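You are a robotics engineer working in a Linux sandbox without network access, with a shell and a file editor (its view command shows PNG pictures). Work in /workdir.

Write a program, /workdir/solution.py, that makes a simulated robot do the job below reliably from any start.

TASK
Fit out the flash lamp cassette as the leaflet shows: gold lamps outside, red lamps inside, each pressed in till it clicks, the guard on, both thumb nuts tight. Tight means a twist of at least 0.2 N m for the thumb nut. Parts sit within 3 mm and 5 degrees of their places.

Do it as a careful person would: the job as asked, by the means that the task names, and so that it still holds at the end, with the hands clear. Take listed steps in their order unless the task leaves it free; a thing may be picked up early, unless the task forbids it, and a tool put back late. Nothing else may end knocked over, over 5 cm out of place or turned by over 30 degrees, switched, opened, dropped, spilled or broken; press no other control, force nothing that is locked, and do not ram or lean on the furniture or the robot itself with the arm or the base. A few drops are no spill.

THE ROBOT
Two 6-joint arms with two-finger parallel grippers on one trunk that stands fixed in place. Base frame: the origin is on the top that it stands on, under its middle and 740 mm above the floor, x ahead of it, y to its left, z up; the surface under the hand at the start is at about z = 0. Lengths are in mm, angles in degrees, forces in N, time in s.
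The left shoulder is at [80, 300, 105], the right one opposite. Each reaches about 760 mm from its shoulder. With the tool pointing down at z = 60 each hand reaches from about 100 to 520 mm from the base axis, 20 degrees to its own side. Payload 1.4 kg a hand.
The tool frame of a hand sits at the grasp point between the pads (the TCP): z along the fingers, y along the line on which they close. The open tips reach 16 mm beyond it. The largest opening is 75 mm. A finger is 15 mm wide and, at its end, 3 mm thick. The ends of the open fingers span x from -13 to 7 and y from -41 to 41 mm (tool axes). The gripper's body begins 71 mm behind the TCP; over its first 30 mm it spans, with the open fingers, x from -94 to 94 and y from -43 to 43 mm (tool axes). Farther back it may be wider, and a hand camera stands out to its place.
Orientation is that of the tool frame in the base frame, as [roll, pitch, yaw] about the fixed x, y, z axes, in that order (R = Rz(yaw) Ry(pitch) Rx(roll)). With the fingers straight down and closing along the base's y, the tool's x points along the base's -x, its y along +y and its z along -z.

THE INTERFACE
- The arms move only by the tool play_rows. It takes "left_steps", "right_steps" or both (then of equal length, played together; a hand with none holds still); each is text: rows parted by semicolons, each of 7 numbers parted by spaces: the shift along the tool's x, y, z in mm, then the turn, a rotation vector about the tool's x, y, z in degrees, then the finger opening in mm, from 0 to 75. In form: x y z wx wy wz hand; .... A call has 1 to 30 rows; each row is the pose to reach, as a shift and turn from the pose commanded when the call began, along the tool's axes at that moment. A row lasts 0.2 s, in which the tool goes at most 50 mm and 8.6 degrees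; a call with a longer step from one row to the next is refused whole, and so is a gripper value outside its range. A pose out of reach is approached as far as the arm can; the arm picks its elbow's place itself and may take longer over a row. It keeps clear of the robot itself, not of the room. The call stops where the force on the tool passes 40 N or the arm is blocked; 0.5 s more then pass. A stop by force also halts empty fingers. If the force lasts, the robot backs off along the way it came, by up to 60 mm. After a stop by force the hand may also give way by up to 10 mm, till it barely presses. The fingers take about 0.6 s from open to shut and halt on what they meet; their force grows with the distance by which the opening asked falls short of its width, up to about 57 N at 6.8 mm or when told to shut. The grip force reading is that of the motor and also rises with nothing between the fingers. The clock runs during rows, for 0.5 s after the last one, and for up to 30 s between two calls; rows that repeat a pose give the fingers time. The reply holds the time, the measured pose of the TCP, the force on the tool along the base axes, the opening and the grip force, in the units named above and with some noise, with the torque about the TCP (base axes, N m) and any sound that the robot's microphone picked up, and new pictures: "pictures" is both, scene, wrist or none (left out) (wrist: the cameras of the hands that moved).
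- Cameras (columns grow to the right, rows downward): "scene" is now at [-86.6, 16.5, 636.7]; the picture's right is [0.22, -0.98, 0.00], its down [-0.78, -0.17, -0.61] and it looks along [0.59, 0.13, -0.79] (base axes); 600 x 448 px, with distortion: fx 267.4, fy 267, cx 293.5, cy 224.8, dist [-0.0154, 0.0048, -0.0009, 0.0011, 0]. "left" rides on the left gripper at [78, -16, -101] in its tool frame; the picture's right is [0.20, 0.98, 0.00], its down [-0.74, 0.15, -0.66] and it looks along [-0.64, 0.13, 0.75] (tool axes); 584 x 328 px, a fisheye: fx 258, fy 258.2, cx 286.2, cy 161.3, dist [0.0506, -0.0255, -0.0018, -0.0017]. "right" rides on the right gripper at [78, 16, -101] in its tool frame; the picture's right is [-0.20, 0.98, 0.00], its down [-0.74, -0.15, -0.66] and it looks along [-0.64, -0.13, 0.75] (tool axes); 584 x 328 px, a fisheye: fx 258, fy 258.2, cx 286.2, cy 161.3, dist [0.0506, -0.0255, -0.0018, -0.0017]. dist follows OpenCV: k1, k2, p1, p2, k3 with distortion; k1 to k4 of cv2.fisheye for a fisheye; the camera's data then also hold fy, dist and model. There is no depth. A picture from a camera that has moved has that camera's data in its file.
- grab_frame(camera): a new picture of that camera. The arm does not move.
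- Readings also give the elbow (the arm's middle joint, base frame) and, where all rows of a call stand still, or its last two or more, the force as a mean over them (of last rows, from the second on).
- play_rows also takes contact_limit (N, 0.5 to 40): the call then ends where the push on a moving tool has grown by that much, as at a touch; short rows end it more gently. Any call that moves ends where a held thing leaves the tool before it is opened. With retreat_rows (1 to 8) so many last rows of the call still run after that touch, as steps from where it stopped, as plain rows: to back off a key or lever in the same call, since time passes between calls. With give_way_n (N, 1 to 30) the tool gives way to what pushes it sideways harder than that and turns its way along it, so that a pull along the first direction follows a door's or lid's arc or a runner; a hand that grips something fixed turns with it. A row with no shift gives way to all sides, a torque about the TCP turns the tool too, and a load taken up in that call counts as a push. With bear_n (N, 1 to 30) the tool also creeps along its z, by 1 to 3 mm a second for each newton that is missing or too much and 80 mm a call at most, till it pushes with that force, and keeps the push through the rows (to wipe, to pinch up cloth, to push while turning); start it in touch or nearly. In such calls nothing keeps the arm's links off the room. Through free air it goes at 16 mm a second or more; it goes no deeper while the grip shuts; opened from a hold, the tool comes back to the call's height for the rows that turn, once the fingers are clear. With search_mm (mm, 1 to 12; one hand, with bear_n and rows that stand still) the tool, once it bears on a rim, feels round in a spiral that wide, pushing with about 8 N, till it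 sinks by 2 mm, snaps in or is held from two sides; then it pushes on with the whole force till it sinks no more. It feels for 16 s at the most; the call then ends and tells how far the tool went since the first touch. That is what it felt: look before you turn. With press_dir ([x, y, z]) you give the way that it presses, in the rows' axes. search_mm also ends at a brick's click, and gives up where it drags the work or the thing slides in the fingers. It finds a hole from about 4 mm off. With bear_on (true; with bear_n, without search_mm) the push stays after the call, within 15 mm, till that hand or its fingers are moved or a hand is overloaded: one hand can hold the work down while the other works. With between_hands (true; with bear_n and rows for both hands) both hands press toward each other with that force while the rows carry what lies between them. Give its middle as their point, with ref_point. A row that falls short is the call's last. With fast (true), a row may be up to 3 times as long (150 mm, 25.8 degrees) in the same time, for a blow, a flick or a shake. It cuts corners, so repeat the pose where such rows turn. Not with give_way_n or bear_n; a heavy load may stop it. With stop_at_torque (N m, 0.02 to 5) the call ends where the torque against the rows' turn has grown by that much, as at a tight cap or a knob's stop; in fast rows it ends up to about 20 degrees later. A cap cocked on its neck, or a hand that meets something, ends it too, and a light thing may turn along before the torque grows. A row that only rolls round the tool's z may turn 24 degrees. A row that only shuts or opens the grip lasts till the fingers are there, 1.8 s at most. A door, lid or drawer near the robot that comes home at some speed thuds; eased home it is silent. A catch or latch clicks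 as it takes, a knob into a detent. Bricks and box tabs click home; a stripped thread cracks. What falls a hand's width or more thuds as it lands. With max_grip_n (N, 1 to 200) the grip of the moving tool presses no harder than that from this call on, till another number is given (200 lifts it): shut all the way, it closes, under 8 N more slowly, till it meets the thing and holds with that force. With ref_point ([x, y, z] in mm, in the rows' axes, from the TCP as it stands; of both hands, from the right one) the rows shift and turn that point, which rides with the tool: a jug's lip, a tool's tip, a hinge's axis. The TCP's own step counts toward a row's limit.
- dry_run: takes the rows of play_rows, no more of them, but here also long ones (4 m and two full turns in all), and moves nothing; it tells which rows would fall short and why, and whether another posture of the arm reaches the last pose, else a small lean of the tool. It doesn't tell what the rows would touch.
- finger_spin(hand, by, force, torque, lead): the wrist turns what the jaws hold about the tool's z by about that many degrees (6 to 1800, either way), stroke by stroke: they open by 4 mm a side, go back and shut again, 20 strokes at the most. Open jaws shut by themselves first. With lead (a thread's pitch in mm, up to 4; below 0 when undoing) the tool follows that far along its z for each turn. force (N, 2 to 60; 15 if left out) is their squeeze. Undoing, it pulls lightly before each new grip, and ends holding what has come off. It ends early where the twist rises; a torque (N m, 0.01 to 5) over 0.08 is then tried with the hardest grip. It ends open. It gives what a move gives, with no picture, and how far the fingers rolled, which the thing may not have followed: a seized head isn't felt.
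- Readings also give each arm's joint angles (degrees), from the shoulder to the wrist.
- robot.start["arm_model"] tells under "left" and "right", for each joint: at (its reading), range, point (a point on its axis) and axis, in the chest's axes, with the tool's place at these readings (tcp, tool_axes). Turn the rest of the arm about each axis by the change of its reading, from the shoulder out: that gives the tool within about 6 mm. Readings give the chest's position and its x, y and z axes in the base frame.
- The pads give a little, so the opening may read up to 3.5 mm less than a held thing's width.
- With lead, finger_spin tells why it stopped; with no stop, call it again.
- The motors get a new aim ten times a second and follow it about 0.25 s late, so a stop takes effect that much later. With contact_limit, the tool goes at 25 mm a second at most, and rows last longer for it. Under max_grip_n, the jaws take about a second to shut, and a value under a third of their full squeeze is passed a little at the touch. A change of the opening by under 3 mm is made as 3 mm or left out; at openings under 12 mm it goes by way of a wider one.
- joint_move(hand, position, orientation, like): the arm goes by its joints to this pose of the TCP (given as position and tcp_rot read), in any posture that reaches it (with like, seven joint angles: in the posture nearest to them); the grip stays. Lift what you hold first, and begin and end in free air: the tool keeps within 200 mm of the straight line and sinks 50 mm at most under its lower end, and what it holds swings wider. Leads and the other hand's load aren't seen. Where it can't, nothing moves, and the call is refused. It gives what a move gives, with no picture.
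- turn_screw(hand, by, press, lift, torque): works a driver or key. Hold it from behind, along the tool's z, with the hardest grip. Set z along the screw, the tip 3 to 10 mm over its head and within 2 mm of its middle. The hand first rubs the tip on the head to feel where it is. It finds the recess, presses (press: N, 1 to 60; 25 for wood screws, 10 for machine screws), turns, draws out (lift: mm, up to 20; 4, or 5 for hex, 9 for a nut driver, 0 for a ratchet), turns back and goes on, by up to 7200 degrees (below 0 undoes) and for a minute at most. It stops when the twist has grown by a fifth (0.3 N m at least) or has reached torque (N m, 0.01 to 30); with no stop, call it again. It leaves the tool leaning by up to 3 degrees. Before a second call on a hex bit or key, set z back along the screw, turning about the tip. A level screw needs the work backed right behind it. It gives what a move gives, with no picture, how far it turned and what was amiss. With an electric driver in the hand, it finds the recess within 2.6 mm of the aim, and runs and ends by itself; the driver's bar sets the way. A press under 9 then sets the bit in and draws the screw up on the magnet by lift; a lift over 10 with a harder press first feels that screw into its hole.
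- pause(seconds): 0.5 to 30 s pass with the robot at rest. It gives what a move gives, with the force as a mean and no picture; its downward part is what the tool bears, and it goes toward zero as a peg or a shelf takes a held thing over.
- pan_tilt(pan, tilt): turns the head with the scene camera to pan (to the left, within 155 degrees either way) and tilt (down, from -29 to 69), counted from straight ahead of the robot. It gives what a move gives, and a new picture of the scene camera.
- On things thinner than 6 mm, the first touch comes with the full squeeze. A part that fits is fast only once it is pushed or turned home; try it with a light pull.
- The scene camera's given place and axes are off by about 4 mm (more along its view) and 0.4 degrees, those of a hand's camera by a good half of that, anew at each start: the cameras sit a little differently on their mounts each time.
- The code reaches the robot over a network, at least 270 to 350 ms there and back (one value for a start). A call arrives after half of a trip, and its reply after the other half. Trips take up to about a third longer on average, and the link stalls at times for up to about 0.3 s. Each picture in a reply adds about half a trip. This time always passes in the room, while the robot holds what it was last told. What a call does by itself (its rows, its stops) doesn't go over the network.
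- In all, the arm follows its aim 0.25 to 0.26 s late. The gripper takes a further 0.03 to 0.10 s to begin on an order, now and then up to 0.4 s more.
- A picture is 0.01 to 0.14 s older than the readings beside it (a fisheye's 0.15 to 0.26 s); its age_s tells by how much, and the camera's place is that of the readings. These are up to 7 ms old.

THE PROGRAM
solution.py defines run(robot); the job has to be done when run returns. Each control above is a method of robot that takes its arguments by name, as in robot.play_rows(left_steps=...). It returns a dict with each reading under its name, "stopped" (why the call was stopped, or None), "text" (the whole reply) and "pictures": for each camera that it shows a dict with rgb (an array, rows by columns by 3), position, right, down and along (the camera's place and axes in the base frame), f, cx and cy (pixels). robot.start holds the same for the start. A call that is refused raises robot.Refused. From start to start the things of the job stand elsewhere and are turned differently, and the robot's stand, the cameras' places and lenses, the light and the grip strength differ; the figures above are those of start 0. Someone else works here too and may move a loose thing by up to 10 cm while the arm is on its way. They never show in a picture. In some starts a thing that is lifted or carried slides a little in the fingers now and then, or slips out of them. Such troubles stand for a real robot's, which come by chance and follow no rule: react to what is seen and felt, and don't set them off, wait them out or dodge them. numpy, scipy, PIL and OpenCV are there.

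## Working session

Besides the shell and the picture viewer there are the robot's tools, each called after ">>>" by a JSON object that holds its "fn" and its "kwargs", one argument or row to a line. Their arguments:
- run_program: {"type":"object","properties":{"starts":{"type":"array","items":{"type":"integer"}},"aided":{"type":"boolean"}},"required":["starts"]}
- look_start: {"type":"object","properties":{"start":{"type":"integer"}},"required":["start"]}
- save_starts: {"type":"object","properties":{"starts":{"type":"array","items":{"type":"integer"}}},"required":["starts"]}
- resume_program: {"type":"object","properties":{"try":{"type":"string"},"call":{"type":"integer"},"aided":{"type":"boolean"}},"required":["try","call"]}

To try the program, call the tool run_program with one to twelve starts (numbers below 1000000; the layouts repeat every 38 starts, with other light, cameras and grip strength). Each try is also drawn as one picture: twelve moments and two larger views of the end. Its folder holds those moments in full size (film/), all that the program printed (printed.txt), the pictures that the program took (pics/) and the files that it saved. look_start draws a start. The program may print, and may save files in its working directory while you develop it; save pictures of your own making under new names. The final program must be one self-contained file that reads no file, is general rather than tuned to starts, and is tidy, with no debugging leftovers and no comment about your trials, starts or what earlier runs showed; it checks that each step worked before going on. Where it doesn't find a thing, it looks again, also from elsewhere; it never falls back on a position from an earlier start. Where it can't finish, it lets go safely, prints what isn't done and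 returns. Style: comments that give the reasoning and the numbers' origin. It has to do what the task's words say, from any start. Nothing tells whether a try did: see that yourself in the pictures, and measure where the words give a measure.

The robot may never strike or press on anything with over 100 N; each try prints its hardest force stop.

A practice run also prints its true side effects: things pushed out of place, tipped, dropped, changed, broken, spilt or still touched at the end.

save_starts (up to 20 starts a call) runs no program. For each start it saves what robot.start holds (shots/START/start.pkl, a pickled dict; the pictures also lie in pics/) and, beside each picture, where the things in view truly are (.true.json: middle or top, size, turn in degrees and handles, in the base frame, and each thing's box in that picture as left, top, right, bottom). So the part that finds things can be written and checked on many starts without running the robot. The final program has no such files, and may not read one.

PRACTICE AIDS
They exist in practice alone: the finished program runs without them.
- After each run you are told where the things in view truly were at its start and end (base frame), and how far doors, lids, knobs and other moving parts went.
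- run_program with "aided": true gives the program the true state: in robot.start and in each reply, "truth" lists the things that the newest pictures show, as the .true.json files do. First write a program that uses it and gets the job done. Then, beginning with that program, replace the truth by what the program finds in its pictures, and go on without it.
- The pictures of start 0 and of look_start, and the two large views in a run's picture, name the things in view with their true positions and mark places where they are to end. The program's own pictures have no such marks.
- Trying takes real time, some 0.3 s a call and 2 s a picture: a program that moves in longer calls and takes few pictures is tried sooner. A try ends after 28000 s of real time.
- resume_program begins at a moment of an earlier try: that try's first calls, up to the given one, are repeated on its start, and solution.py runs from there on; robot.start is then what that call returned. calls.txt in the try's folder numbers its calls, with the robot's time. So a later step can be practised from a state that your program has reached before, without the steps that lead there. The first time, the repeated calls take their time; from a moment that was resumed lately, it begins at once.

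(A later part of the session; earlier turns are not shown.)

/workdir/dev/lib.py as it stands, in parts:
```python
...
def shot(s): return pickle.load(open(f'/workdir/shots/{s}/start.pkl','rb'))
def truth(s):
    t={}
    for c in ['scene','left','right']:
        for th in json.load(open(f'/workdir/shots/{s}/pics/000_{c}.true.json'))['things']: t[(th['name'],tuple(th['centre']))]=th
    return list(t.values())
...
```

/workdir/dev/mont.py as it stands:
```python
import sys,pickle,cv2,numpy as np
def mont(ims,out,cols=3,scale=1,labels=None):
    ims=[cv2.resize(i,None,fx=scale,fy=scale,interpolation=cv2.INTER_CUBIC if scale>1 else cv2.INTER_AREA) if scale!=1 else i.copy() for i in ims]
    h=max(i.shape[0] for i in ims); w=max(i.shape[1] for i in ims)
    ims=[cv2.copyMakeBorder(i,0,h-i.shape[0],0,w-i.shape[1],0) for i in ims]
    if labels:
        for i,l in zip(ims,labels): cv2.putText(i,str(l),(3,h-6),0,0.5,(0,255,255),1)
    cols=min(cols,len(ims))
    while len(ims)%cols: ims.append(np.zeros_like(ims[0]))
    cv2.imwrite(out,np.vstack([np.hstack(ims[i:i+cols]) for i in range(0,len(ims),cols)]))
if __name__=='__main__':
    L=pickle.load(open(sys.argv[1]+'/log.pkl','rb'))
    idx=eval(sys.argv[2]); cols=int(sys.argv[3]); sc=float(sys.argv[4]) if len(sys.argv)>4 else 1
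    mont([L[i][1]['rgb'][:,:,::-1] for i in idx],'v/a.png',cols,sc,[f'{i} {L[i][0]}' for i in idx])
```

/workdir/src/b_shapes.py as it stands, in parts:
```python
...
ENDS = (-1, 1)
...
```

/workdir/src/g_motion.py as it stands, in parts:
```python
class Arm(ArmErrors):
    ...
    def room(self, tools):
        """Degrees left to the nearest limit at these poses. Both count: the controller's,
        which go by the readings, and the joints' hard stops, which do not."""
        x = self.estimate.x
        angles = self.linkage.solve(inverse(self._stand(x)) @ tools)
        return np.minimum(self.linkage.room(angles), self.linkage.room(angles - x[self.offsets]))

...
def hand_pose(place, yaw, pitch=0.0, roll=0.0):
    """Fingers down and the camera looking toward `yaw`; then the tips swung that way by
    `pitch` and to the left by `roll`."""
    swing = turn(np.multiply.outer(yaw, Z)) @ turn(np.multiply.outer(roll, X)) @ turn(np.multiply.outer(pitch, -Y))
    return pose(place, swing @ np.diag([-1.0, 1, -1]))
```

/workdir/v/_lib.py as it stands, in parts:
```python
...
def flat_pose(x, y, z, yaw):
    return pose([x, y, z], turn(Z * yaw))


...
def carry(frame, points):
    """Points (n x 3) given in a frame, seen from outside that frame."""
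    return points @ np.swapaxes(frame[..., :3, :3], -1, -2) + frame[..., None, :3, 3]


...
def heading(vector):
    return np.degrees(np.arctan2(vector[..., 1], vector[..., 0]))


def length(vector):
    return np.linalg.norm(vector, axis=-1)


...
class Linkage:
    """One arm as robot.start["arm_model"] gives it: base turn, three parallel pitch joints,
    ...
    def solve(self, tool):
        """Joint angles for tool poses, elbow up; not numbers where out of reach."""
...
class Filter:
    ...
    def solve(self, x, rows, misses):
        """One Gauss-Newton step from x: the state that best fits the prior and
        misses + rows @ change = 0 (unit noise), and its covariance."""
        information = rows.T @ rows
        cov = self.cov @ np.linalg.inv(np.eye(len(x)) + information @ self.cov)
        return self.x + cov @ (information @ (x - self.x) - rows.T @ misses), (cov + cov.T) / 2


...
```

```bash
cd /workdir && cat dev/x_common.py dev/x1.py dev/devtools.py dev/xb.sh dev/fake.py dev/km.py dev/lib.py
```

```text
def true_things(reply, name):
    T = reply.get('truth')
    T = T['things'] if isinstance(T, dict) and 'things' in T else T
    if isinstance(T, dict): T = [t for v in T.values() for t in (v['things'] if isinstance(v, dict) else v)]
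    return [t for t in (T or []) if t['name'] == name]
def lock(F,v,cas,n=10):
    rng=np.random.default_rng(0); c=cas.at()[:2,3]; out=[]
    for x in [F.x,*rng.multivariate_normal(F.x,F.cov,n)]:
        C=v.camera(x); sc,f=search(v,C,'cassette',0,c-90,c+90,step=4)[0]
        if abs(gap(cas.at(),f)[5])>90: f=f@nudge([0,0,0,0,0,180])
        out.append((sc,inverse(C)@f))
    out.sort(key=lambda o:-o[0])
    for sc,f in out[:3]:
        if match(F,v,[cas],[],[(cas,f)]): return True
class X0:
    def __init__(s, robot):
        s.r=robot; s.F=Filter(); s.arms={k:Arm(robot,k,s.F) for k in ('left','right')}; s.cas=Thing(s.F,'cassette'); s.scenery=[s.cas]
        p=robot.start['pictures']['scene']; C=pose(p['position'],Rotation.from_matrix(np.array([p['right'],p['down'],p['along']]).T).as_matrix())
        s.sv=View(p,lambda x:C,None); s.C=C
        s.cas.put(search(s.sv,C,'cassette',0,(150,-300),(550,400))[0][1],[8,8,0,0,0,2])
        for a in s.arms.values(): match(s.F,a.picture(),a.fingers,[])
    def see(s,a,things,tag='',hints=()):
        v=a.picture(); ok=match(s.F,v,things,s.scenery,hints); keep(v,things,tag); 
        _PICS[-1]=dict(pic=a.reply['pictures'].get(a.side),tag=tag,table=v.table,usable=v.usable>.5,rel=[(t.kind,inverse(t.at())@v.camera(s.F.x)) for t in things],tool=a.at())
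        return len(ok)==len(things)
    def calibrate(s,a):
        c=s.cas.at()[:3,3]; az=heading(c-a.linkage.foot); first=True
        for dyaw,pitch,z,back in ((0,15,200,90),(-50,10,150,60),(50,10,130,60)):
            for extra in range(0,300,20):
                u=turn(Z*az)@X; T=hand_pose(c-u*(back+extra)+Z*z,az+dyaw,0); T=about(T[:3,3],np.cross(u,Z)*(pitch+extra/8))@T
                if a.room(T)>8: break
            a.swing(a.angles_for(T),look=True,settle=True)
            if first: v=a.picture(); first=not lock(s.F,v,s.cas); keep(v,[s.cas],'lock')
            else: s.see(a,[s.cas],'cal')
        log('offsets',s.F.x[a.offsets],'stand',s.F.x[a.stand],'mount',s.F.x[a.mount])
    def refind(s,a,t,level,r=60):
        v=a.picture(); C=v.camera(s.F.x); c=t.at()[:2,3]; sc,f=search(v,C,t.kind,level,c-r,c+r)[0]
        if abs(gap(t.at(),f)[5])>90 and t.kind!='nut': f=f@nudge([0,0,0,0,0,180])
        t.put(f,[4,4,0,0,0,2]); log('found %.2f'%sc,f[:3,3]); return s.see(a,[t],'find')
    def done(s): pickle.dump(_PICS,open('pics.pkl','wb'))
def tr(a,name,near):
    L=true_things(a.reply,name)
    if not L: return None
    t=min(L,key=lambda t:length(np.array(t['centre'])-near)); return t['centre'],t['yaw'],t['tilt'],t['foot_top_z']
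def extra(r): return [l for l in r['text'].split('\n') if not l.startswith(('left_','right_','time','chest','head','left joints','right joints','truth'))]


def run(robot):
    s=X0(robot); a=s.arms['right']; F=s.F; cas=s.cas
    s.calibrate(a)
    lamps=search(s.sv,s.C,'red',9,(100,-500),(600,100),3)
    for n,(slot,off) in enumerate(((0,35),)):
        lamp=Thing(F,'red'); f=lamps[n+1][1]
        if f[1,0]<0: f=f@nudge([0,0,0,0,0,180])
        lamp.put(f,[8,8,0,0,0,3]); s.scenery.append(lamp)
        flip=nudge([0,0,0,0,0,180*(cas.at()[1,0]<0)])
        seat=lambda: cas.at()@pose([0,slot*SLOT_PITCH,SEAT_Z])@flip
        for pitch in range(18,35,3):
            G=hand_pose([-off,0,0],0,pitch); low=carry(G,grid((-5,6),[0],[TIP]))[:,2].min(); G=raised(G,-7.5-low)
            if min(a.room(raised(seat()@G,np.array([0,40.]))).min(),a.room(raised(lamp.at()@G,np.array([0,40.]))).min())>4: break
        log('pitch',pitch)
        a.swing(a.angles_for(a.near(raised(lamp.at()@G,90)@nudge([40,0,0,0,0,0]))),look=True,settle=True,opening=75); s.refind(a,lamp,9)
        for _ in range(3):
            a.slide(raised(lamp.at()@G,22),look=True,settle=True,opening=34)
            if s.see(a,[lamp],'hover'): break
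            a.slide(a.near(raised(a.at(),90)@nudge([40,0,0,0,0,0])),look=True,opening=75); s.refind(a,lamp,9,110)
            a.slide(a.near(raised(lamp.at()@G,60)),look=True); s.see(a,[lamp])
        a.slide(raised(lamp.at()@G,-1.5),look=True); s.see(a,[lamp],'down'); log('miss',gap(lamp.at()@G,a.at()))
        a.press(1,4,look=True); log(extra(a.reply)); s.see(a,[lamp],'down'); log('miss',gap(lamp.at()@G,a.at()))
        a.stay(5,opening=0,look=True)
        h=inverse(a.at())@lamp.at(); lamp.put(h,[1,2,1,3,1,2],a); s.see(a,[lamp],'gripped'); log('in hand',gap(inverse(G),lamp.local()))
        a.slide(a.near(raised(a.at(),70)),look=True); lamp.doubt([1,.3,.5,2,1,.5]); s.see(a,[lamp],'lifted'); log('in hand',gap(inverse(G),lamp.local()),tr(a,'quartz lamp',lamp.at()[:3,3]),lamp.at()[:3,3])
        a.swing(a.angles_for(a.near(raised(seat(),60)@inverse(lamp.local()))),look=True,settle=True)
        for h in (35,18,18,11):
            lamp.doubt([.5,.1,.2,1,.3,.2]); s.see(a,[cas,lamp],'over'); log('in hand',gap(inverse(G),lamp.local()),'to seat',gap(seat(),lamp.at()),tr(a,'quartz lamp',lamp.at()[:3,3]))
            a.slide(raised(seat(),h)@inverse(lamp.local()),look=True,settle=h>30)
        for force in (0,2,5,8,12,16,20,25,30):
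            if force: a.press(force,8,look=True); log(extra(a.reply))
            lamp.doubt([.5,.2,.5,1,1,.3]); cas.doubt([.3,.3,0,0,0,.1]); s.see(a,[cas,lamp],'press%d'%force); log('in hand',gap(inverse(G),lamp.local()),'to seat',gap(seat(),lamp.at()),tr(a,'quartz lamp',lamp.at()[:3,3]),tr(a,'lamp cassette',cas.at()[:3,3]))
            if any('click' in l for l in extra(a.reply)): break
        for k in range(3): a.play([raised(a.command,8*j) for j in (1,2,2,2)]); log(extra(a.reply))
        a.stay(4,opening=22,look=True); lamp.put(seat(),[1,1,2,2,1,1])
        a.slide(a.near(raised(a.at(),70)),look=True); s.see(a,[cas,lamp],'after'); log('to seat',gap(seat(),lamp.at()),tr(a,'quartz lamp',lamp.at()[:3,3]))
    s.done()


import pickle, time, os
np.set_printoptions(precision=1, suppress=True, linewidth=220)
_LOG = open('log.txt', 'w', buffering=1); _PICS = []
def log(*a): print(*a, file=_LOG)
def trace(arm, reply, options):
    s = arm.side; T = arm.at()
    opts = {k: v for k, v in options.items() if not k.endswith('_steps') and k != 'press_dir'}
    n = options.get(s + '_steps', '').count(';') + 1
    snd = {k: v for k, v in reply.items() if 'sound' in k or 'heard' in k}
    log('  [%6.1f] %s %2d' % (reply['time'], s[0], n), T[:3, 3], 'F', np.array(reply.get(s + '_mean force', reply[s + '_force'])), 'w %.1f g %.0f' % (arm.width, reply[s + '_grasp_force']), opts or '', reply['stopped'] or '', snd or '')
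def keep(view, things, tag=''):
    im = cv2.resize((255 * (view.rgb[:, :, ::-1] / 255) ** .75).astype(np.uint8), None, fx=2, fy=2, interpolation=cv2.INTER_CUBIC)
    for t in things:
        if not hasattr(t, 'seen'): continue
        spots, across, colours, distance, found, _, share = t.seen
        for s, d, f in zip(spots, distance, found):
            cv2.circle(im, tuple((((s + .5) * 2 - .5) * 16).round().astype(int)), 14, (0, 255, 0) if f and abs(d) < 1.2 else (0, 0, 255), -1, cv2.LINE_AA, 4)
    text = '%03d %s ' % (len(_PICS), tag) + ' '.join('%s %.2f/%d' % (t.kind[:4], t.seen[-1], len(t.seen[0])) for t in things if hasattr(t, 'seen'))
    cv2.putText(im, text, (5, im.shape[0] - 10), 0, .8, (0, 255, 255), 2)
    cv2.imwrite('k%03d.jpg' % len(_PICS), im, [cv2.IMWRITE_JPEG_QUALITY, 88]); log('  pic', text)
    _PICS.append(None)
cd /workdir; cat src/[a-g]_*.py dev/devtools.py dev/x_common.py dev/$1.py > solution.py
# kinematics-only stand-in for the robot, to catch crashes: pictures are the start's
import pickle,sys,numpy as np,runpy,os
from scipy.spatial.transform import Rotation as R
class Fake:
    class Refused(Exception): pass
    def __init__(s,n):
        s.start=pickle.load(open(f'/workdir/shots/{n}/start.pkl','rb')); s.st=dict(s.start); s.st['stopped']=None; s.st['text']=''; s.n=0
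    def play_rows(s,pictures='none',**k):
        for side in ('left','right'):
            if side+'_steps' in k:
                rows=np.array([[float(v) for v in r.split()] for r in k[side+'_steps'].split(';')]); assert len(rows)<=30
                d=np.diff(np.r_[np.zeros((1,7)),rows],axis=0); assert np.linalg.norm(d[:,:3],axis=1).max()<=50,d
                Rs=R.from_rotvec(np.r_[np.zeros((1,3)),rows[:,3:6]],degrees=True); assert np.degrees((Rs[:-1].inv()*Rs[1:]).magnitude()).max()<=(25.8 if k.get('fast') else 8.6)
                r0=R.from_euler('xyz',s.st[side+'_tcp_rot'],degrees=True)
                s.st[side+'_position']=list(np.array(s.st[side+'_position'])+r0.apply(rows[-1,:3])); s.st[side+'_tcp_rot']=list((r0*Rs[-1]).as_euler('xyz',degrees=True)); s.st[side+'_gripper_width']=rows[-1,6]
                s.st['time']+=len(rows)*.2+.8
        s.n+=1; return dict(s.st)
    def __getattr__(s,n): return lambda **k: dict(s.st)
os.chdir('/workdir/v'); f=Fake(int(sys.argv[1])); runpy.run_path('/workdir/solution.py')['run'](f); print('ok',f.n,f.st['time'])
import sys,cv2
sys.path.insert(0,'/workdir/dev')
from mont import mont
idx=eval(sys.argv[2]); cols=int(sys.argv[3]) if len(sys.argv)>3 else 3; sc=float(sys.argv[4]) if len(sys.argv)>4 else .5
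import glob
d=sorted(glob.glob('/workdir/runs/'+sys.argv[1]+'*'))[0]
mont([i for i in (cv2.imread(d+'/k%03d.jpg'%i) for i in idx) if i is not None],'/workdir/v/a.png',cols,sc)
import glob,pickle,json,sys,time
sys.path.insert(0,'/workdir/dev')
_src=''.join(open(f).read() for f in sorted(glob.glob('/workdir/src/[a-y]_*.py')))
open('/workdir/v/_lib.py','w').write(_src)
exec(compile(_src,'/workdir/v/_lib.py','exec'))
from mont import mont
np.set_printoptions(precision=2,suppress=True,linewidth=220)
def shot(s): return pickle.load(open(f'/workdir/shots/{s}/start.pkl','rb'))
def truth(s):
    t={}
    for c in ['scene','left','right']:
        for th in json.load(open(f'/workdir/shots/{s}/pics/000_{c}.true.json'))['things']: t[(th['name'],tuple(th['centre']))]=th
    return list(t.values())
def given(p): return pose(p['position'],Rotation.from_matrix(np.array([p['right'],p['down'],p['along']]).T).as_matrix())
exec(open('/workdir/dev/draw.py').read())
```

View /workdir/start0/pics/000_scene.png

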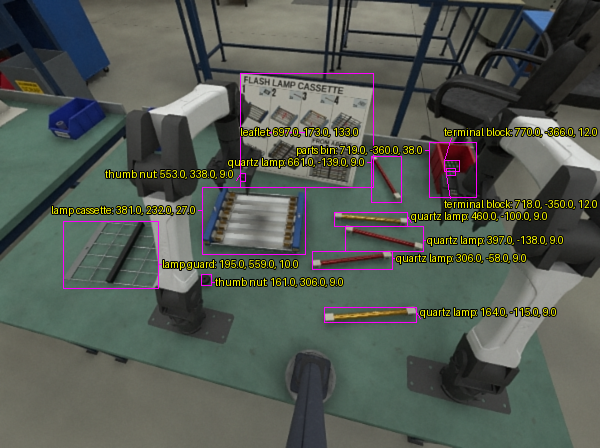

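```bash
cd /workdir && cat runs/011_start2/log.txt | cut -c1-230; ls runs/011_start2; python3 dev/km.py 011 "[4,7,9,12,13,18,22,23]" 2 0.7
```

```text
  [   4.6] r 18 [337.1 -25.6 198.6] F [1.2 0.6 0.2] w 75.1 g 0   
  pic 000 lock cass 0.69/307
  [   9.9] r 18 [372.8   9.8 150.4] F [ 0.3 -0.5 -0.1] w 75.1 g 0   
  pic 001 cal cass 0.89/356
  [  15.8] r 24 [371.9   9.8 130.3] F [1.  1.3 1. ] w 75.1 g 0   
  pic 002 cal cass 0.83/294
offsets [-0.2  0.7 -1.7 -1.1  0.7  1.3] stand [-0.4 -0.4  1.6 -0.5 -0.8 -0. ] mount [-1.  -0.5  0.3 -0.1 -0.  -0.3]
pitch 18
  [  20.7] r 19 [ 402.4 -306.2   95. ] F [-0.2 -0.3  0. ] w 75.1 g 0   
found 0.89 [ 400. -215.    9.]
  pic 003 find red 0.93/139
  [  24.7] r 15 [ 401.9 -250.9   41.1] F [-0.6 -0.2  0.1] w 34.0 g 0   
  pic 004 hover red 0.88/160
  [  26.7] r  5 [ 402.5 -251.5   20. ] F [ 0.5 -0.3  1.2] w 34.0 g 0   
  pic 005 down red 0.78/170
miss [-0.3 -1.3 -1.4  0.   0.1 -0.1]
  [  28.6] r  4 [ 402.4 -251.3   18.7] F [ 0.3 -0.3  2.9] w 34.0 g 0 {'bear_n': 1}  
[]
  pic 006 down red 0.80/172
miss [ 0.2 -1.4 -0.1 -0.1  0.2 -0. ]
  [  30.8] r  5 [ 401.5 -251.2   18.4] F [-1.1 -0.4  1.8] w 11.1 g 54   
  pic 007 gripped red 0.81/85
in hand [-0.2 -0.5  0.9 -4.9 -0.2  0.1]
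  [  33.2] r  7 [ 400.4 -251.    81. ] F [-0.4  0.1 -2.4] w 10.7 g 54   
  pic 008 lifted red 0.78/83
in hand [-1.1 -0.1  1.2 -1.6  0.4 -0.1] ([390.0, -221.0, 71.0], -87.0, 1, [62.0, 81.0]) [ 398.4 -217.2   72.5]
  [  37.9] r 18 [424.8  31.3  90.1] F [ 2.5  1.4 -0.6] w 10.7 g 54   
  pic 009 over cass 0.90/186 red 0.37/83
in hand [-1.1 -0.1  1.2 -1.6  0.4 -0.1] to seat [-5.6  1.4 57.7 -0.2  0.2 -0.2] ([419.0, 61.0, 81.0], -90.0, 1, [71.0, 90.0])
  [  41.6] r 13 [428.2  36.1  67.5] F [1.1 0.5 0. ] w 10.7 g 54   
  pic 010 over cass 0.89/203 red 0.35/84
in hand [-1.1 -0.1  1.2 -1.6  0.5 -0.1] to seat [-0.8 -0.9 35.3 -0.2 -0.  -0.3] ([421.0, 66.0, 58.0], -90.0, 1, [49.0, 68.0])
  [  43.5] r  4 [428.3  36.3  48.4] F [ 1.5  1.1 -0.5] w 10.7 g 54   
  pic 011 over cass 0.79/277 red 0.37/83
in hand [-1.1 -0.1  1.2 -1.6  0.5 -0.1] to seat [-0.8 -0.5 16.1 -0.2  0.1  0.1] ([421.0, 66.0, 39.0], -90.0, 1, [30.0, 49.0])
  [  45.4] r  4 [428.3  36.4  49.7] F [ 0.5  0.8 -1.2] w 10.7 g 54   
  pic 012 over cass 0.77/263 red 0.42/86
in hand [-1.1 -0.1  1.2 -1.6  0.5 -0.1] to seat [-0.7 -0.3 17.6 -0.2  0.1  0.2] ([421.0, 66.0, 41.0], -90.0, 1, [32.0, 50.0])
  [  47.4] r  4 [428.4  37.4  47.8] F [1.6 0.3 0.4] w 10.7 g 54   
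  pic 013 press0 cass 0.81/269 red 0.49/85
in hand [-1.1 -0.1  1.2 -1.6  0.5 -0.1] to seat [ 0.4 -0.7 15.9 -0.3 -0.3  0.2] ([421.0, 68.0, 39.0], -90.0, 1, [29.0, 49.0]) ([421.0, 67.0, 27.0], -90.0, 0, [0.0, 54.0])
  [  50.1] r  8 [428.   36.9  34.4] F [4.1 2.7 2.3] w 10.7 g 54 {'bear_n': 2}  
[]
  pic 014 press2 cass 0.66/389 red 0.70/79
in hand [-0.1 -0.   1.3 -3.4 -0.7  0.2] to seat [ 0.8 -0.1  2.9 -2.1 -1.5  0.3] ([421.0, 67.0, 26.0], -90.0, 1, [16.0, 37.0]) ([421.0, 67.0, 27.0], -90.0, 0, [0.0, 54.0])
  [  52.8] r  8 [427.5  36.7  33.5] F [6.  4.2 6. ] w 10.7 g 54 {'bear_n': 5}  
[]
  pic 015 press5 cass 0.66/395 red 0.78/81
in hand [-0.1  0.1  1.5 -5.5 -0.5  0.4] to seat [ 0.8  0.2  2.3 -4.4 -1.5  0.6] ([421.0, 67.0, 25.0], -90.0, 1, [15.0, 35.0]) ([421.0, 67.0, 27.0], -90.0, 0, [0.0, 54.0])
  [  55.5] r  8 [427.3  37.   33.4] F [6.  3.9 8.4] w 10.7 g 54 {'bear_n': 8}  
[]
  pic 016 press8 cass 0.69/401 red 0.70/81
in hand [-0.   0.1  1.6 -5.9 -0.5  0.4] to seat [ 0.9  0.3  2.4 -5.1 -1.6  0.6] ([421.0, 67.0, 25.0], -90.0, 1, [15.0, 35.0]) ([421.0, 67.0, 27.0], -90.0, 0, [0.0, 54.0])
  [  58.2] r  8 [427.4  37.1  33. ] F [ 5.   3.2 10.7] w 10.7 g 54 {'bear_n': 12}  
[]
  pic 017 press12 cass 0.70/408 red 0.65/74
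in hand [ 0.2  0.2  1.7 -6.2 -0.2  0.6] to seat [ 1.2  0.3  2.5 -6.  -1.9  0.7] ([421.0, 67.0, 25.0], -90.0, 1, [15.0, 35.0]) ([421.0, 67.0, 27.0], -90.0, 0, [0.0, 54.0])
  [  60.9] r  8 [426.9  36.7  32.1] F [ 2.6  0.6 13.9] w 10.7 g 54 {'bear_n': 16}  {'heard': 'snap'}
['heard: snap']
  pic 018 press16 cass 0.73/421 red 0.68/76
in hand [ 0.2  0.4  1.9 -6.3  0.2  0.8] to seat [ 0.8  0.7  2.1 -6.5 -1.7  0.8] ([421.0, 67.0, 24.0], -90.0, 0, [15.0, 33.0]) ([421.0, 67.0, 27.0], -90.0, 0, [0.0, 54.0])
  [  63.6] r  8 [426.3  37.3  31.6] F [ 1.  -0.8 17.7] w 10.7 g 54 {'bear_n': 20}  
[]
  pic 019 press20 cass 0.73/424 red 0.62/71
in hand [ 0.4  0.6  2.1 -5.6  0.5  0.9] to seat [ 1.1  1.1  2.3 -6.5 -2.1  1. ] ([421.0, 67.0, 24.0], -90.0, 0, [15.0, 33.0]) ([421.0, 67.0, 27.0], -90.0, 0, [0.0, 54.0])
  [  66.3] r  8 [426.7  37.1  31.6] F [-1.3 -3.5 22. ] w 11.1 g 53 {'bear_n': 25}  
[]
  pic 020 press25 cass 0.74/431 red 0.56/71
in hand [ 0.8  0.8  2.6 -6.2  0.4  1.1] to seat [ 1.4  1.2  3.1 -7.6 -2.7  1.2] ([421.0, 67.0, 24.0], -90.0, 0, [15.0, 33.0]) ([421.0, 67.0, 27.0], -90.0, 0, [0.0, 54.0])
  [  69.0] r  8 [426.7  37.2  31.2] F [-3.  -5.7 26.6] w 11.1 g 54 {'bear_n': 30}  
[]
  pic 021 press30 cass 0.72/441 red 0.63/67
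in hand [ 1.1  1.   3.1 -6.7  0.4  1.4] to seat [ 1.7  1.4  3.4 -8.6 -3.   1.3] ([421.0, 67.0, 24.0], -90.0, 0, [15.0, 33.0]) ([421.0, 67.0, 27.0], -90.0, 0, [0.0, 54.0])
  [  70.9] r  4 [427.   36.9  32.2] F [-8.  -8.7 19.6] w 11.1 g 54   
[]
  [  72.5] r  4 [426.8  37.1  32.3] F [-7.9 -8.6 13.9] w 11.1 g 54   
[]
  [  74.1] r  4 [427.2  37.   33.1] F [-3.9 -5.7 10.1] w 11.1 g 53   
[]
  [  75.7] r  4 [428.4  38.1  27.1] F [-1.5 -2.8 10.7] w 21.8 g 0   
  [  77.9] r  6 [428.8  40.3  61.6] F [-2.3 -2.5 -0.8] w 22.2 g 0   
  pic 022 after cass 0.83/223 red 0.84/124
to seat [-0.7 -0.4  1.3 -1.9  0.2 -0.1] ([421.0, 67.0, 24.0], -90.0, 0, [15.0, 33.0])
calls.txt
film
film.png
k000.jpg
k001.jpg
k002.jpg
k003.jpg
k004.jpg
k005.jpg
k006.jpg
k007.jpg
k008.jpg
k009.jpg
k010.jpg
k011.jpg
k012.jpg
k013.jpg
k014.jpg
k015.jpg
k016.jpg
k017.jpg
k018.jpg
k019.jpg
k020.jpg
k021.jpg
k022.jpg
log.txt
pics
pics.pkl
printed.txt
solution.py[ WARN:0@0.033] global loadsave.cpp:275 findDecoder imread_('/workdir/runs/011_start2/k023.jpg'): can't open/read file: check file path/integrity
```

View /workdir/v/a.png

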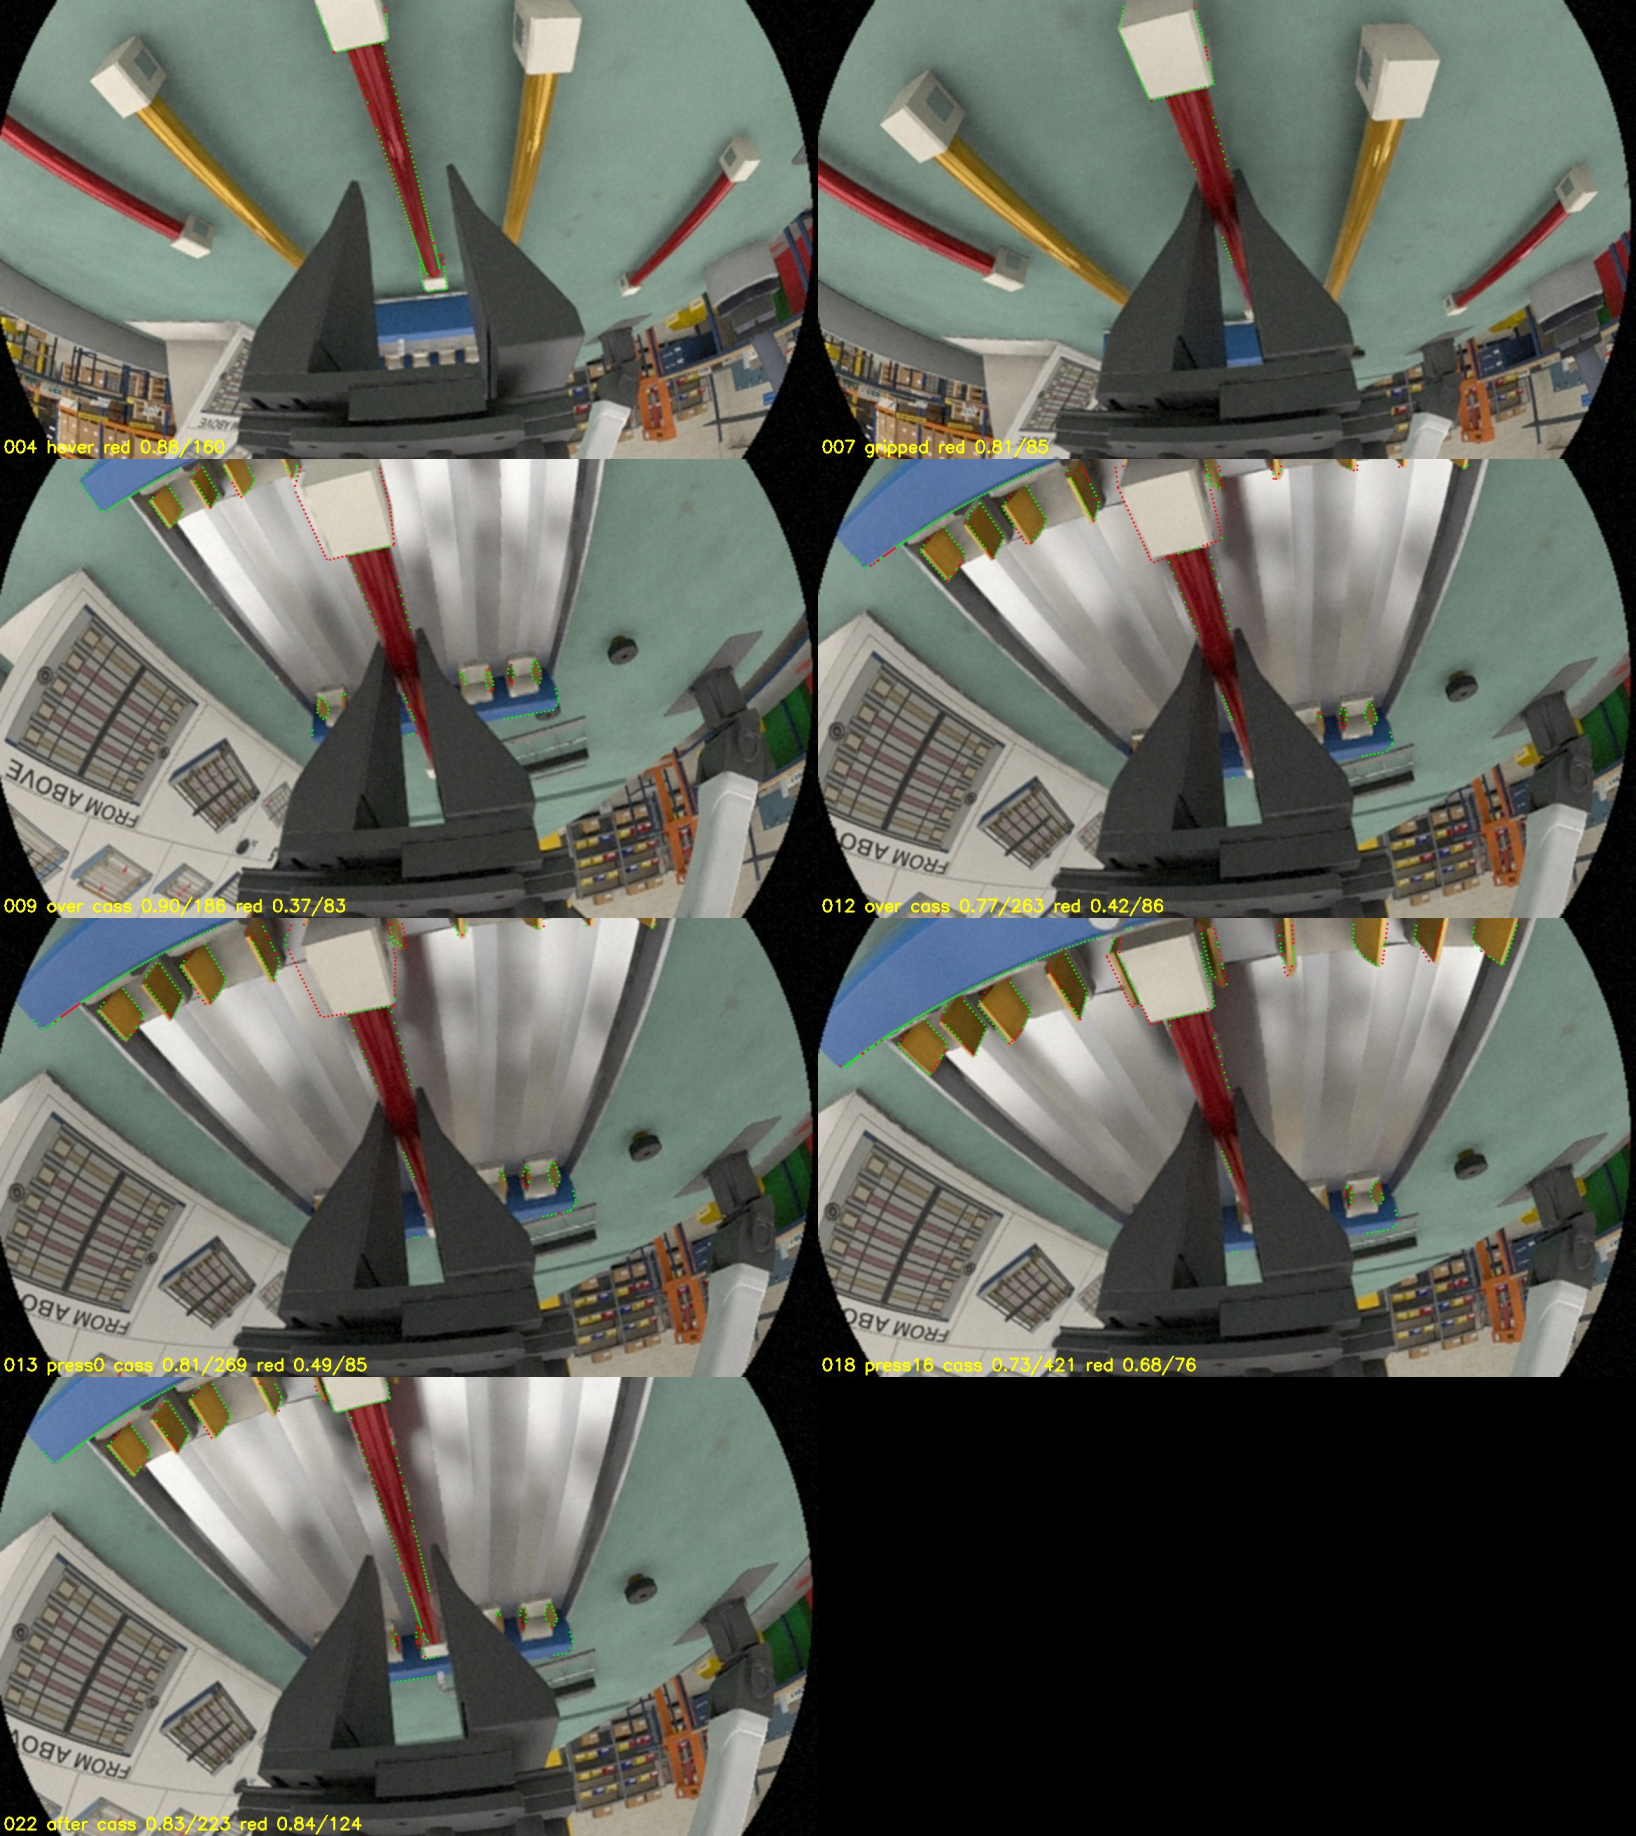

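```bash
cd /workdir && cat dev/fitdims.py; cat dev/draw.py; python3 - <<'E'
import json
for th in json.load(open('shots/2/pics/000_scene.true.json'))['things']: print({k:v for k,v in th.items() if k!='box'})
E
```

```text
exec(open('/workdir/dev/lib.py').read())
import copy
def lock(F,v,cas,n=10):
    rng=np.random.default_rng(0); c=cas.at()[:2,3]; out=[]
    for x in [F.x,*rng.multivariate_normal(F.x,F.cov,n)]:
        C=v.camera(x); sc,f=search(v,C,'cassette',0,c-90,c+90,step=4)[0]
        if abs(gap(cas.at(),f)[5])>90: f=f@nudge([0,0,0,0,0,180])
        out.append((sc,inverse(C)@f))
    out.sort(key=lambda o:-o[0])
    for sc,f in out[:3]:
        if match(F,v,[cas],[],[(cas,f)]): return True
def descend(p,cost,steps=(1,.5,.25),show=None):
    p=np.array(p,float); c=cost(p); print('start',c)
    for st in steps:
        for j in range(len(p)):
            for sg in (1,-1):
                moved=False
                while True:
                    q=p.copy(); q[j]+=sg*st; cq=cost(q)
                    if cq<c-1e-4: p,c,moved=q,cq,True
                    else: break
                if moved: break
        print(p,c,flush=True)
    return p
def edgecost(v,t,x,colour=None,others=()):
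    pts,spots,across,col=visible_outline(v,t,others,x); d,f=v.edges(spots,across,col,np.full(len(pts),2.))
    m=np.ones(len(d),bool) if colour is None else col==colour
    return np.where(f,np.minimum(d*d,1.44),1.44)[m]
def draw(view,things,scale=2):
    im=cv2.resize((255*(view.rgb[:,:,::-1]/255)**.75).astype(np.uint8),None,fx=scale,fy=scale,interpolation=cv2.INTER_CUBIC)
    for t in things:
        if not hasattr(t,'seen'): continue
        spots,across,colours,distance,found,_,share=t.seen
        for s,d,f in zip(spots,distance,found):
            cv2.circle(im,tuple((((s+.5)*scale-.5)*16).round().astype(int)),14,(0,255,0) if f and abs(d)<1.2 else (0,0,255),-1,cv2.LINE_AA,4)
    cv2.putText(im,' '.join('%s %.2f/%d'%(t.kind[:4],t.seen[-1],len(t.seen[0])) for t in things if hasattr(t,'seen')),(5,16),0,.5,(0,255,255),1)
    return im
{'name': 'lamp cassette', 'centre': [421.0, 67.0, 27.0], 'size': [270.0, 208.0, 54.0], 'yaw': -90.0, 'tilt': 0, 'foot_top_z': [0.0, 54.0]}
{'name': 'lamp guard', 'centre': [300.0, 484.0, 10.0], 'size': [270.0, 196.0, 20.0], 'yaw': -74.0, 'tilt': 0, 'foot_top_z': [0.0, 20.0]}
{'name': 'quartz lamp', 'centre': [337.0, -203.0, 9.0], 'size': [216.0, 16.0, 18.0], 'yaw': -89.0, 'tilt': 0, 'foot_top_z': [0.0, 18.0]}
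{'name': 'quartz lamp', 'centre': [189.0, -125.0, 9.0], 'size': [216.0, 16.0, 18.0], 'yaw': 91.0, 'tilt': 0, 'foot_top_z': [0.0, 18.0]}
{'name': 'quartz lamp', 'centre': [391.0, -221.0, 9.0], 'size': [216.0, 16.0, 18.0], 'yaw': -87.0, 'tilt': 0, 'foot_top_z': [0.0, 18.0]}
{'name': 'quartz lamp', 'centre': [558.0, -302.0, 9.0], 'size': [216.0, 16.0, 18.0], 'yaw': 112.0, 'tilt': 0, 'foot_top_z': [0.0, 18.0]}
{'name': 'quartz lamp', 'centre': [472.0, -220.0, 9.0], 'size': [216.0, 16.0, 18.0], 'yaw': 94.0, 'tilt': 0, 'foot_top_z': [0.0, 18.0]}
{'name': 'thumb nut', 'centre': [253.0, 172.0, 9.0], 'size': [27.0, 27.0, 18.0], 'yaw': 168.0, 'tilt': 0, 'foot_top_z': [0.0, 18.0]}
{'name': 'thumb nut', 'centre': [307.0, 264.0, 9.0], 'size': [27.0, 27.0, 18.0], 'yaw': -12.0, 'tilt': 0, 'foot_top_z': [0.0, 18.0]}
{'name': 'leaflet', 'centre': [703.0, 189.0, 133.0], 'size': [420.0, 193.0, 265.0], 'yaw': -92.0, 'tilt': 0, 'foot_top_z': [0.0, 265.0]}
{'name': 'terminal block', 'centre': [718.0, -450.0, 12.0], 'size': [52.0, 36.0, 16.0], 'yaw': 91.0, 'tilt': 0, 'foot_top_z': [4.0, 20.0]}
{'name': 'parts bin', 'centre': [719.0, -460.0, 38.0], 'size': [105.0, 182.0, 76.0], 'yaw': -86.0, 'tilt': 0, 'foot_top_z': [0.0, 76.0]}
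```

```bash
cd /workdir && cat > dev/t24.py <<'E'
exec(open('/workdir/dev/lib.py').read())
rows=[]
for s in range(38):
    T=truth(s); st=shot(s); L={k:Linkage(st,k) for k in('left','right')}
    c=[t for t in T if t['name']=='lamp cassette'][0]; C=flat_pose(*c['centre'][:2],0,c['yaw'])
    out=[]
    for e in ENDS:
        p=carry(C,np.array([[125*e,0,0.]]))[0]
        d={k:length(p-L[k].foot) for k in L}
        # yaw range for which tool-down at z=58 is reachable
        yr={}
        for k in L:
            az=heading(p-L[k].foot); yaws=np.arange(-180,180,2.)
            r=L[k].room(L[k].solve(hand_pose(p+Z*58,az+yaws,np.zeros(180),np.zeros(180))))
            yr[k]=int((r>2).sum()*2)
        out.append('(%3d,%4d) L%3d/%3d R%3d/%3d'%(p[0],p[1],d['left'],yr['left'],d['right'],yr['right']))
    print('%2d'%s,'c',c['centre'][:2],c['yaw'],*out,sep='  ')
E
python3 dev/t24.py
```

```text
 0  c  [381.0, 232.0]  -83.0  (365, 356) L310/246 R723/  0  (396, 107) L387/242 R528/  0
 1  c  [401.0, 215.0]  -93.0  (407, 339) L349/246 R728/  0  (394,  90) L394/242 R513/  0
 2  c  [421.0, 67.0]  -90.0  (421, 192) L376/246 R610/  0  (421, -58) L508/  0 R434/242
 3  c  [449.0, -13.0]  -86.0  (440, 111) L424/242 R560/  0  (457,-137) L591/  0 R429/242
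 4  c  [396.0, 142.0]  -85.0  (385, 266) L326/246 R653/  0  (406,  17) L447/180 R470/ 96
 5  c  [347.0, 85.0]  1.0  (222,  82) L270/250 R415/242  (471,  87) L463/116 R565/  0
 6  c  [409.0, 8.0]  175.0  (533,  -2) L562/  0 R559/  0  (284,  18) L359/246 R390/242
 7  c  [369.0, 220.0]  -6.0  (244, 233) L196/254 R564/  0  (493, 206) L442/212 R666/  0
 8  c  [399.0, 184.0]  -90.0  (399, 309) L339/246 R696/  0  (399,  59) L415/242 R493/ 36
 9  c  [324.0, 226.0]  79.0  (300, 103) L310/246 R469/100  (347, 348) L291/246 R709/  0
10  c  [365.0, 18.0]  -88.0  (360, 142) L339/246 R535/  0  (369,-106) L511/  0 R364/246
11  c  [270.0, -145.0]  179.0  (394,-147) L558/  0 R368/246  (145,-142) L450/162 R178/258
12  c  [328.0, 115.0]  90.0  (328, -10) L409/242 R394/242  (328, 240) L274/250 R602/  0
13  c  [390.0, -11.0]  -171.0  (513,   8) L539/  0 R548/  0  (266, -30) L389/242 R339/246
14  c  [385.0, 21.0]  -85.0  (374, 145) L349/246 R545/  0  (395,-103) L524/  0 R389/242
15  c  [395.0, 97.0]  -86.0  (386, 221) L335/246 R615/  0  (403, -27) L474/ 84 R438/242
16  c  [386.0, 213.0]  -78.0  (360, 335) L301/246 R702/  0  (411,  90) L409/242 R525/  0
17  c  [259.0, -47.0]  -178.0  (383, -42) L471/ 92 R413/242  (134, -51) L358/246 R259/250
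18  c  [383.0, 239.0]  -5.0  (258, 249) L204/254 R584/  0  (507, 228) L453/152 R692/  0
19  c  [390.0, 200.0]  -90.0  (390, 325) L330/246 R706/  0  (390,  75) L399/242 R499/ 20
20  c  [402.0, 264.0]  -7.0  (277, 279) L218/254 R619/  0  (526, 248) L468/100 R720/  0
21  c  [428.0, 131.0]  -112.0  (474, 246) L418/242 R686/  0  (381,  15) L429/242 R450/168
22  c  [317.0, 67.0]  -175.0  (441,  77) L441/242 R536/  0  (192,  56) L277/250 R379/242
23  c  [421.0, 213.0]  -13.0  (299, 241) L246/250 R591/  0  (542, 184) L496/ 28 R684/  0
24  c  [429.0, 168.0]  -1.0  (304, 170) L276/250 R529/  0  (553, 165) L511/  0 R678/  0
25  c  [355.0, 247.0]  -91.0  (357, 371) L305/246 R734/  0  (352, 122) L342/246 R513/  0
26  c  [342.0, 207.0]  -161.0  (460, 247) L403/242 R678/  0  (223, 166) L211/254 R494/ 36
27  c  [393.0, 142.0]  -5.0  (268, 152) L255/250 R498/ 20  (517, 131) L487/ 52 R628/  0
28  c  [428.0, 123.0]  -81.0  (408, 246) L352/246 R648/  0  (447,   0) L490/ 44 R489/ 44
29  c  [393.0, 71.0]  179.0  (517,  68) L512/  0 R587/  0  (268,  73) L307/246 R427/242
30  c  [316.0, -25.0]  11.0  (193, -48) L373/246 R284/248  (438,  -1) L483/ 60 R482/ 64
31  c  [362.0, 143.0]  -98.0  (379, 266) L321/246 R650/  0  (344,  19) L399/242 R427/242
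32  c  [370.0, 67.0]  14.0  (248,  36) L323/246 R386/242  (491,  97) L476/ 80 R586/  0
33  c  [434.0, 79.0]  -101.0  (457, 201) L409/242 R640/  0  (410, -43) L490/ 44 R433/242
34  c  [413.0, -26.0]  4.0  (288, -34) L405/242 R349/246  (537, -17) L573/  0 R555/  0
35  c  [275.0, 129.0]  178.0  (399, 124) L382/242 R543/  0  (150, 133) L189/258 R442/216
36  c  [398.0, 82.0]  -96.0  (411, 206) L363/246 R616/  0  (384, -42) L471/ 92 R414/242
37  c  [341.0, 115.0]  50.0  (260,  19) L345/246 R377/246  (421, 210) L372/246 R625/  0
```

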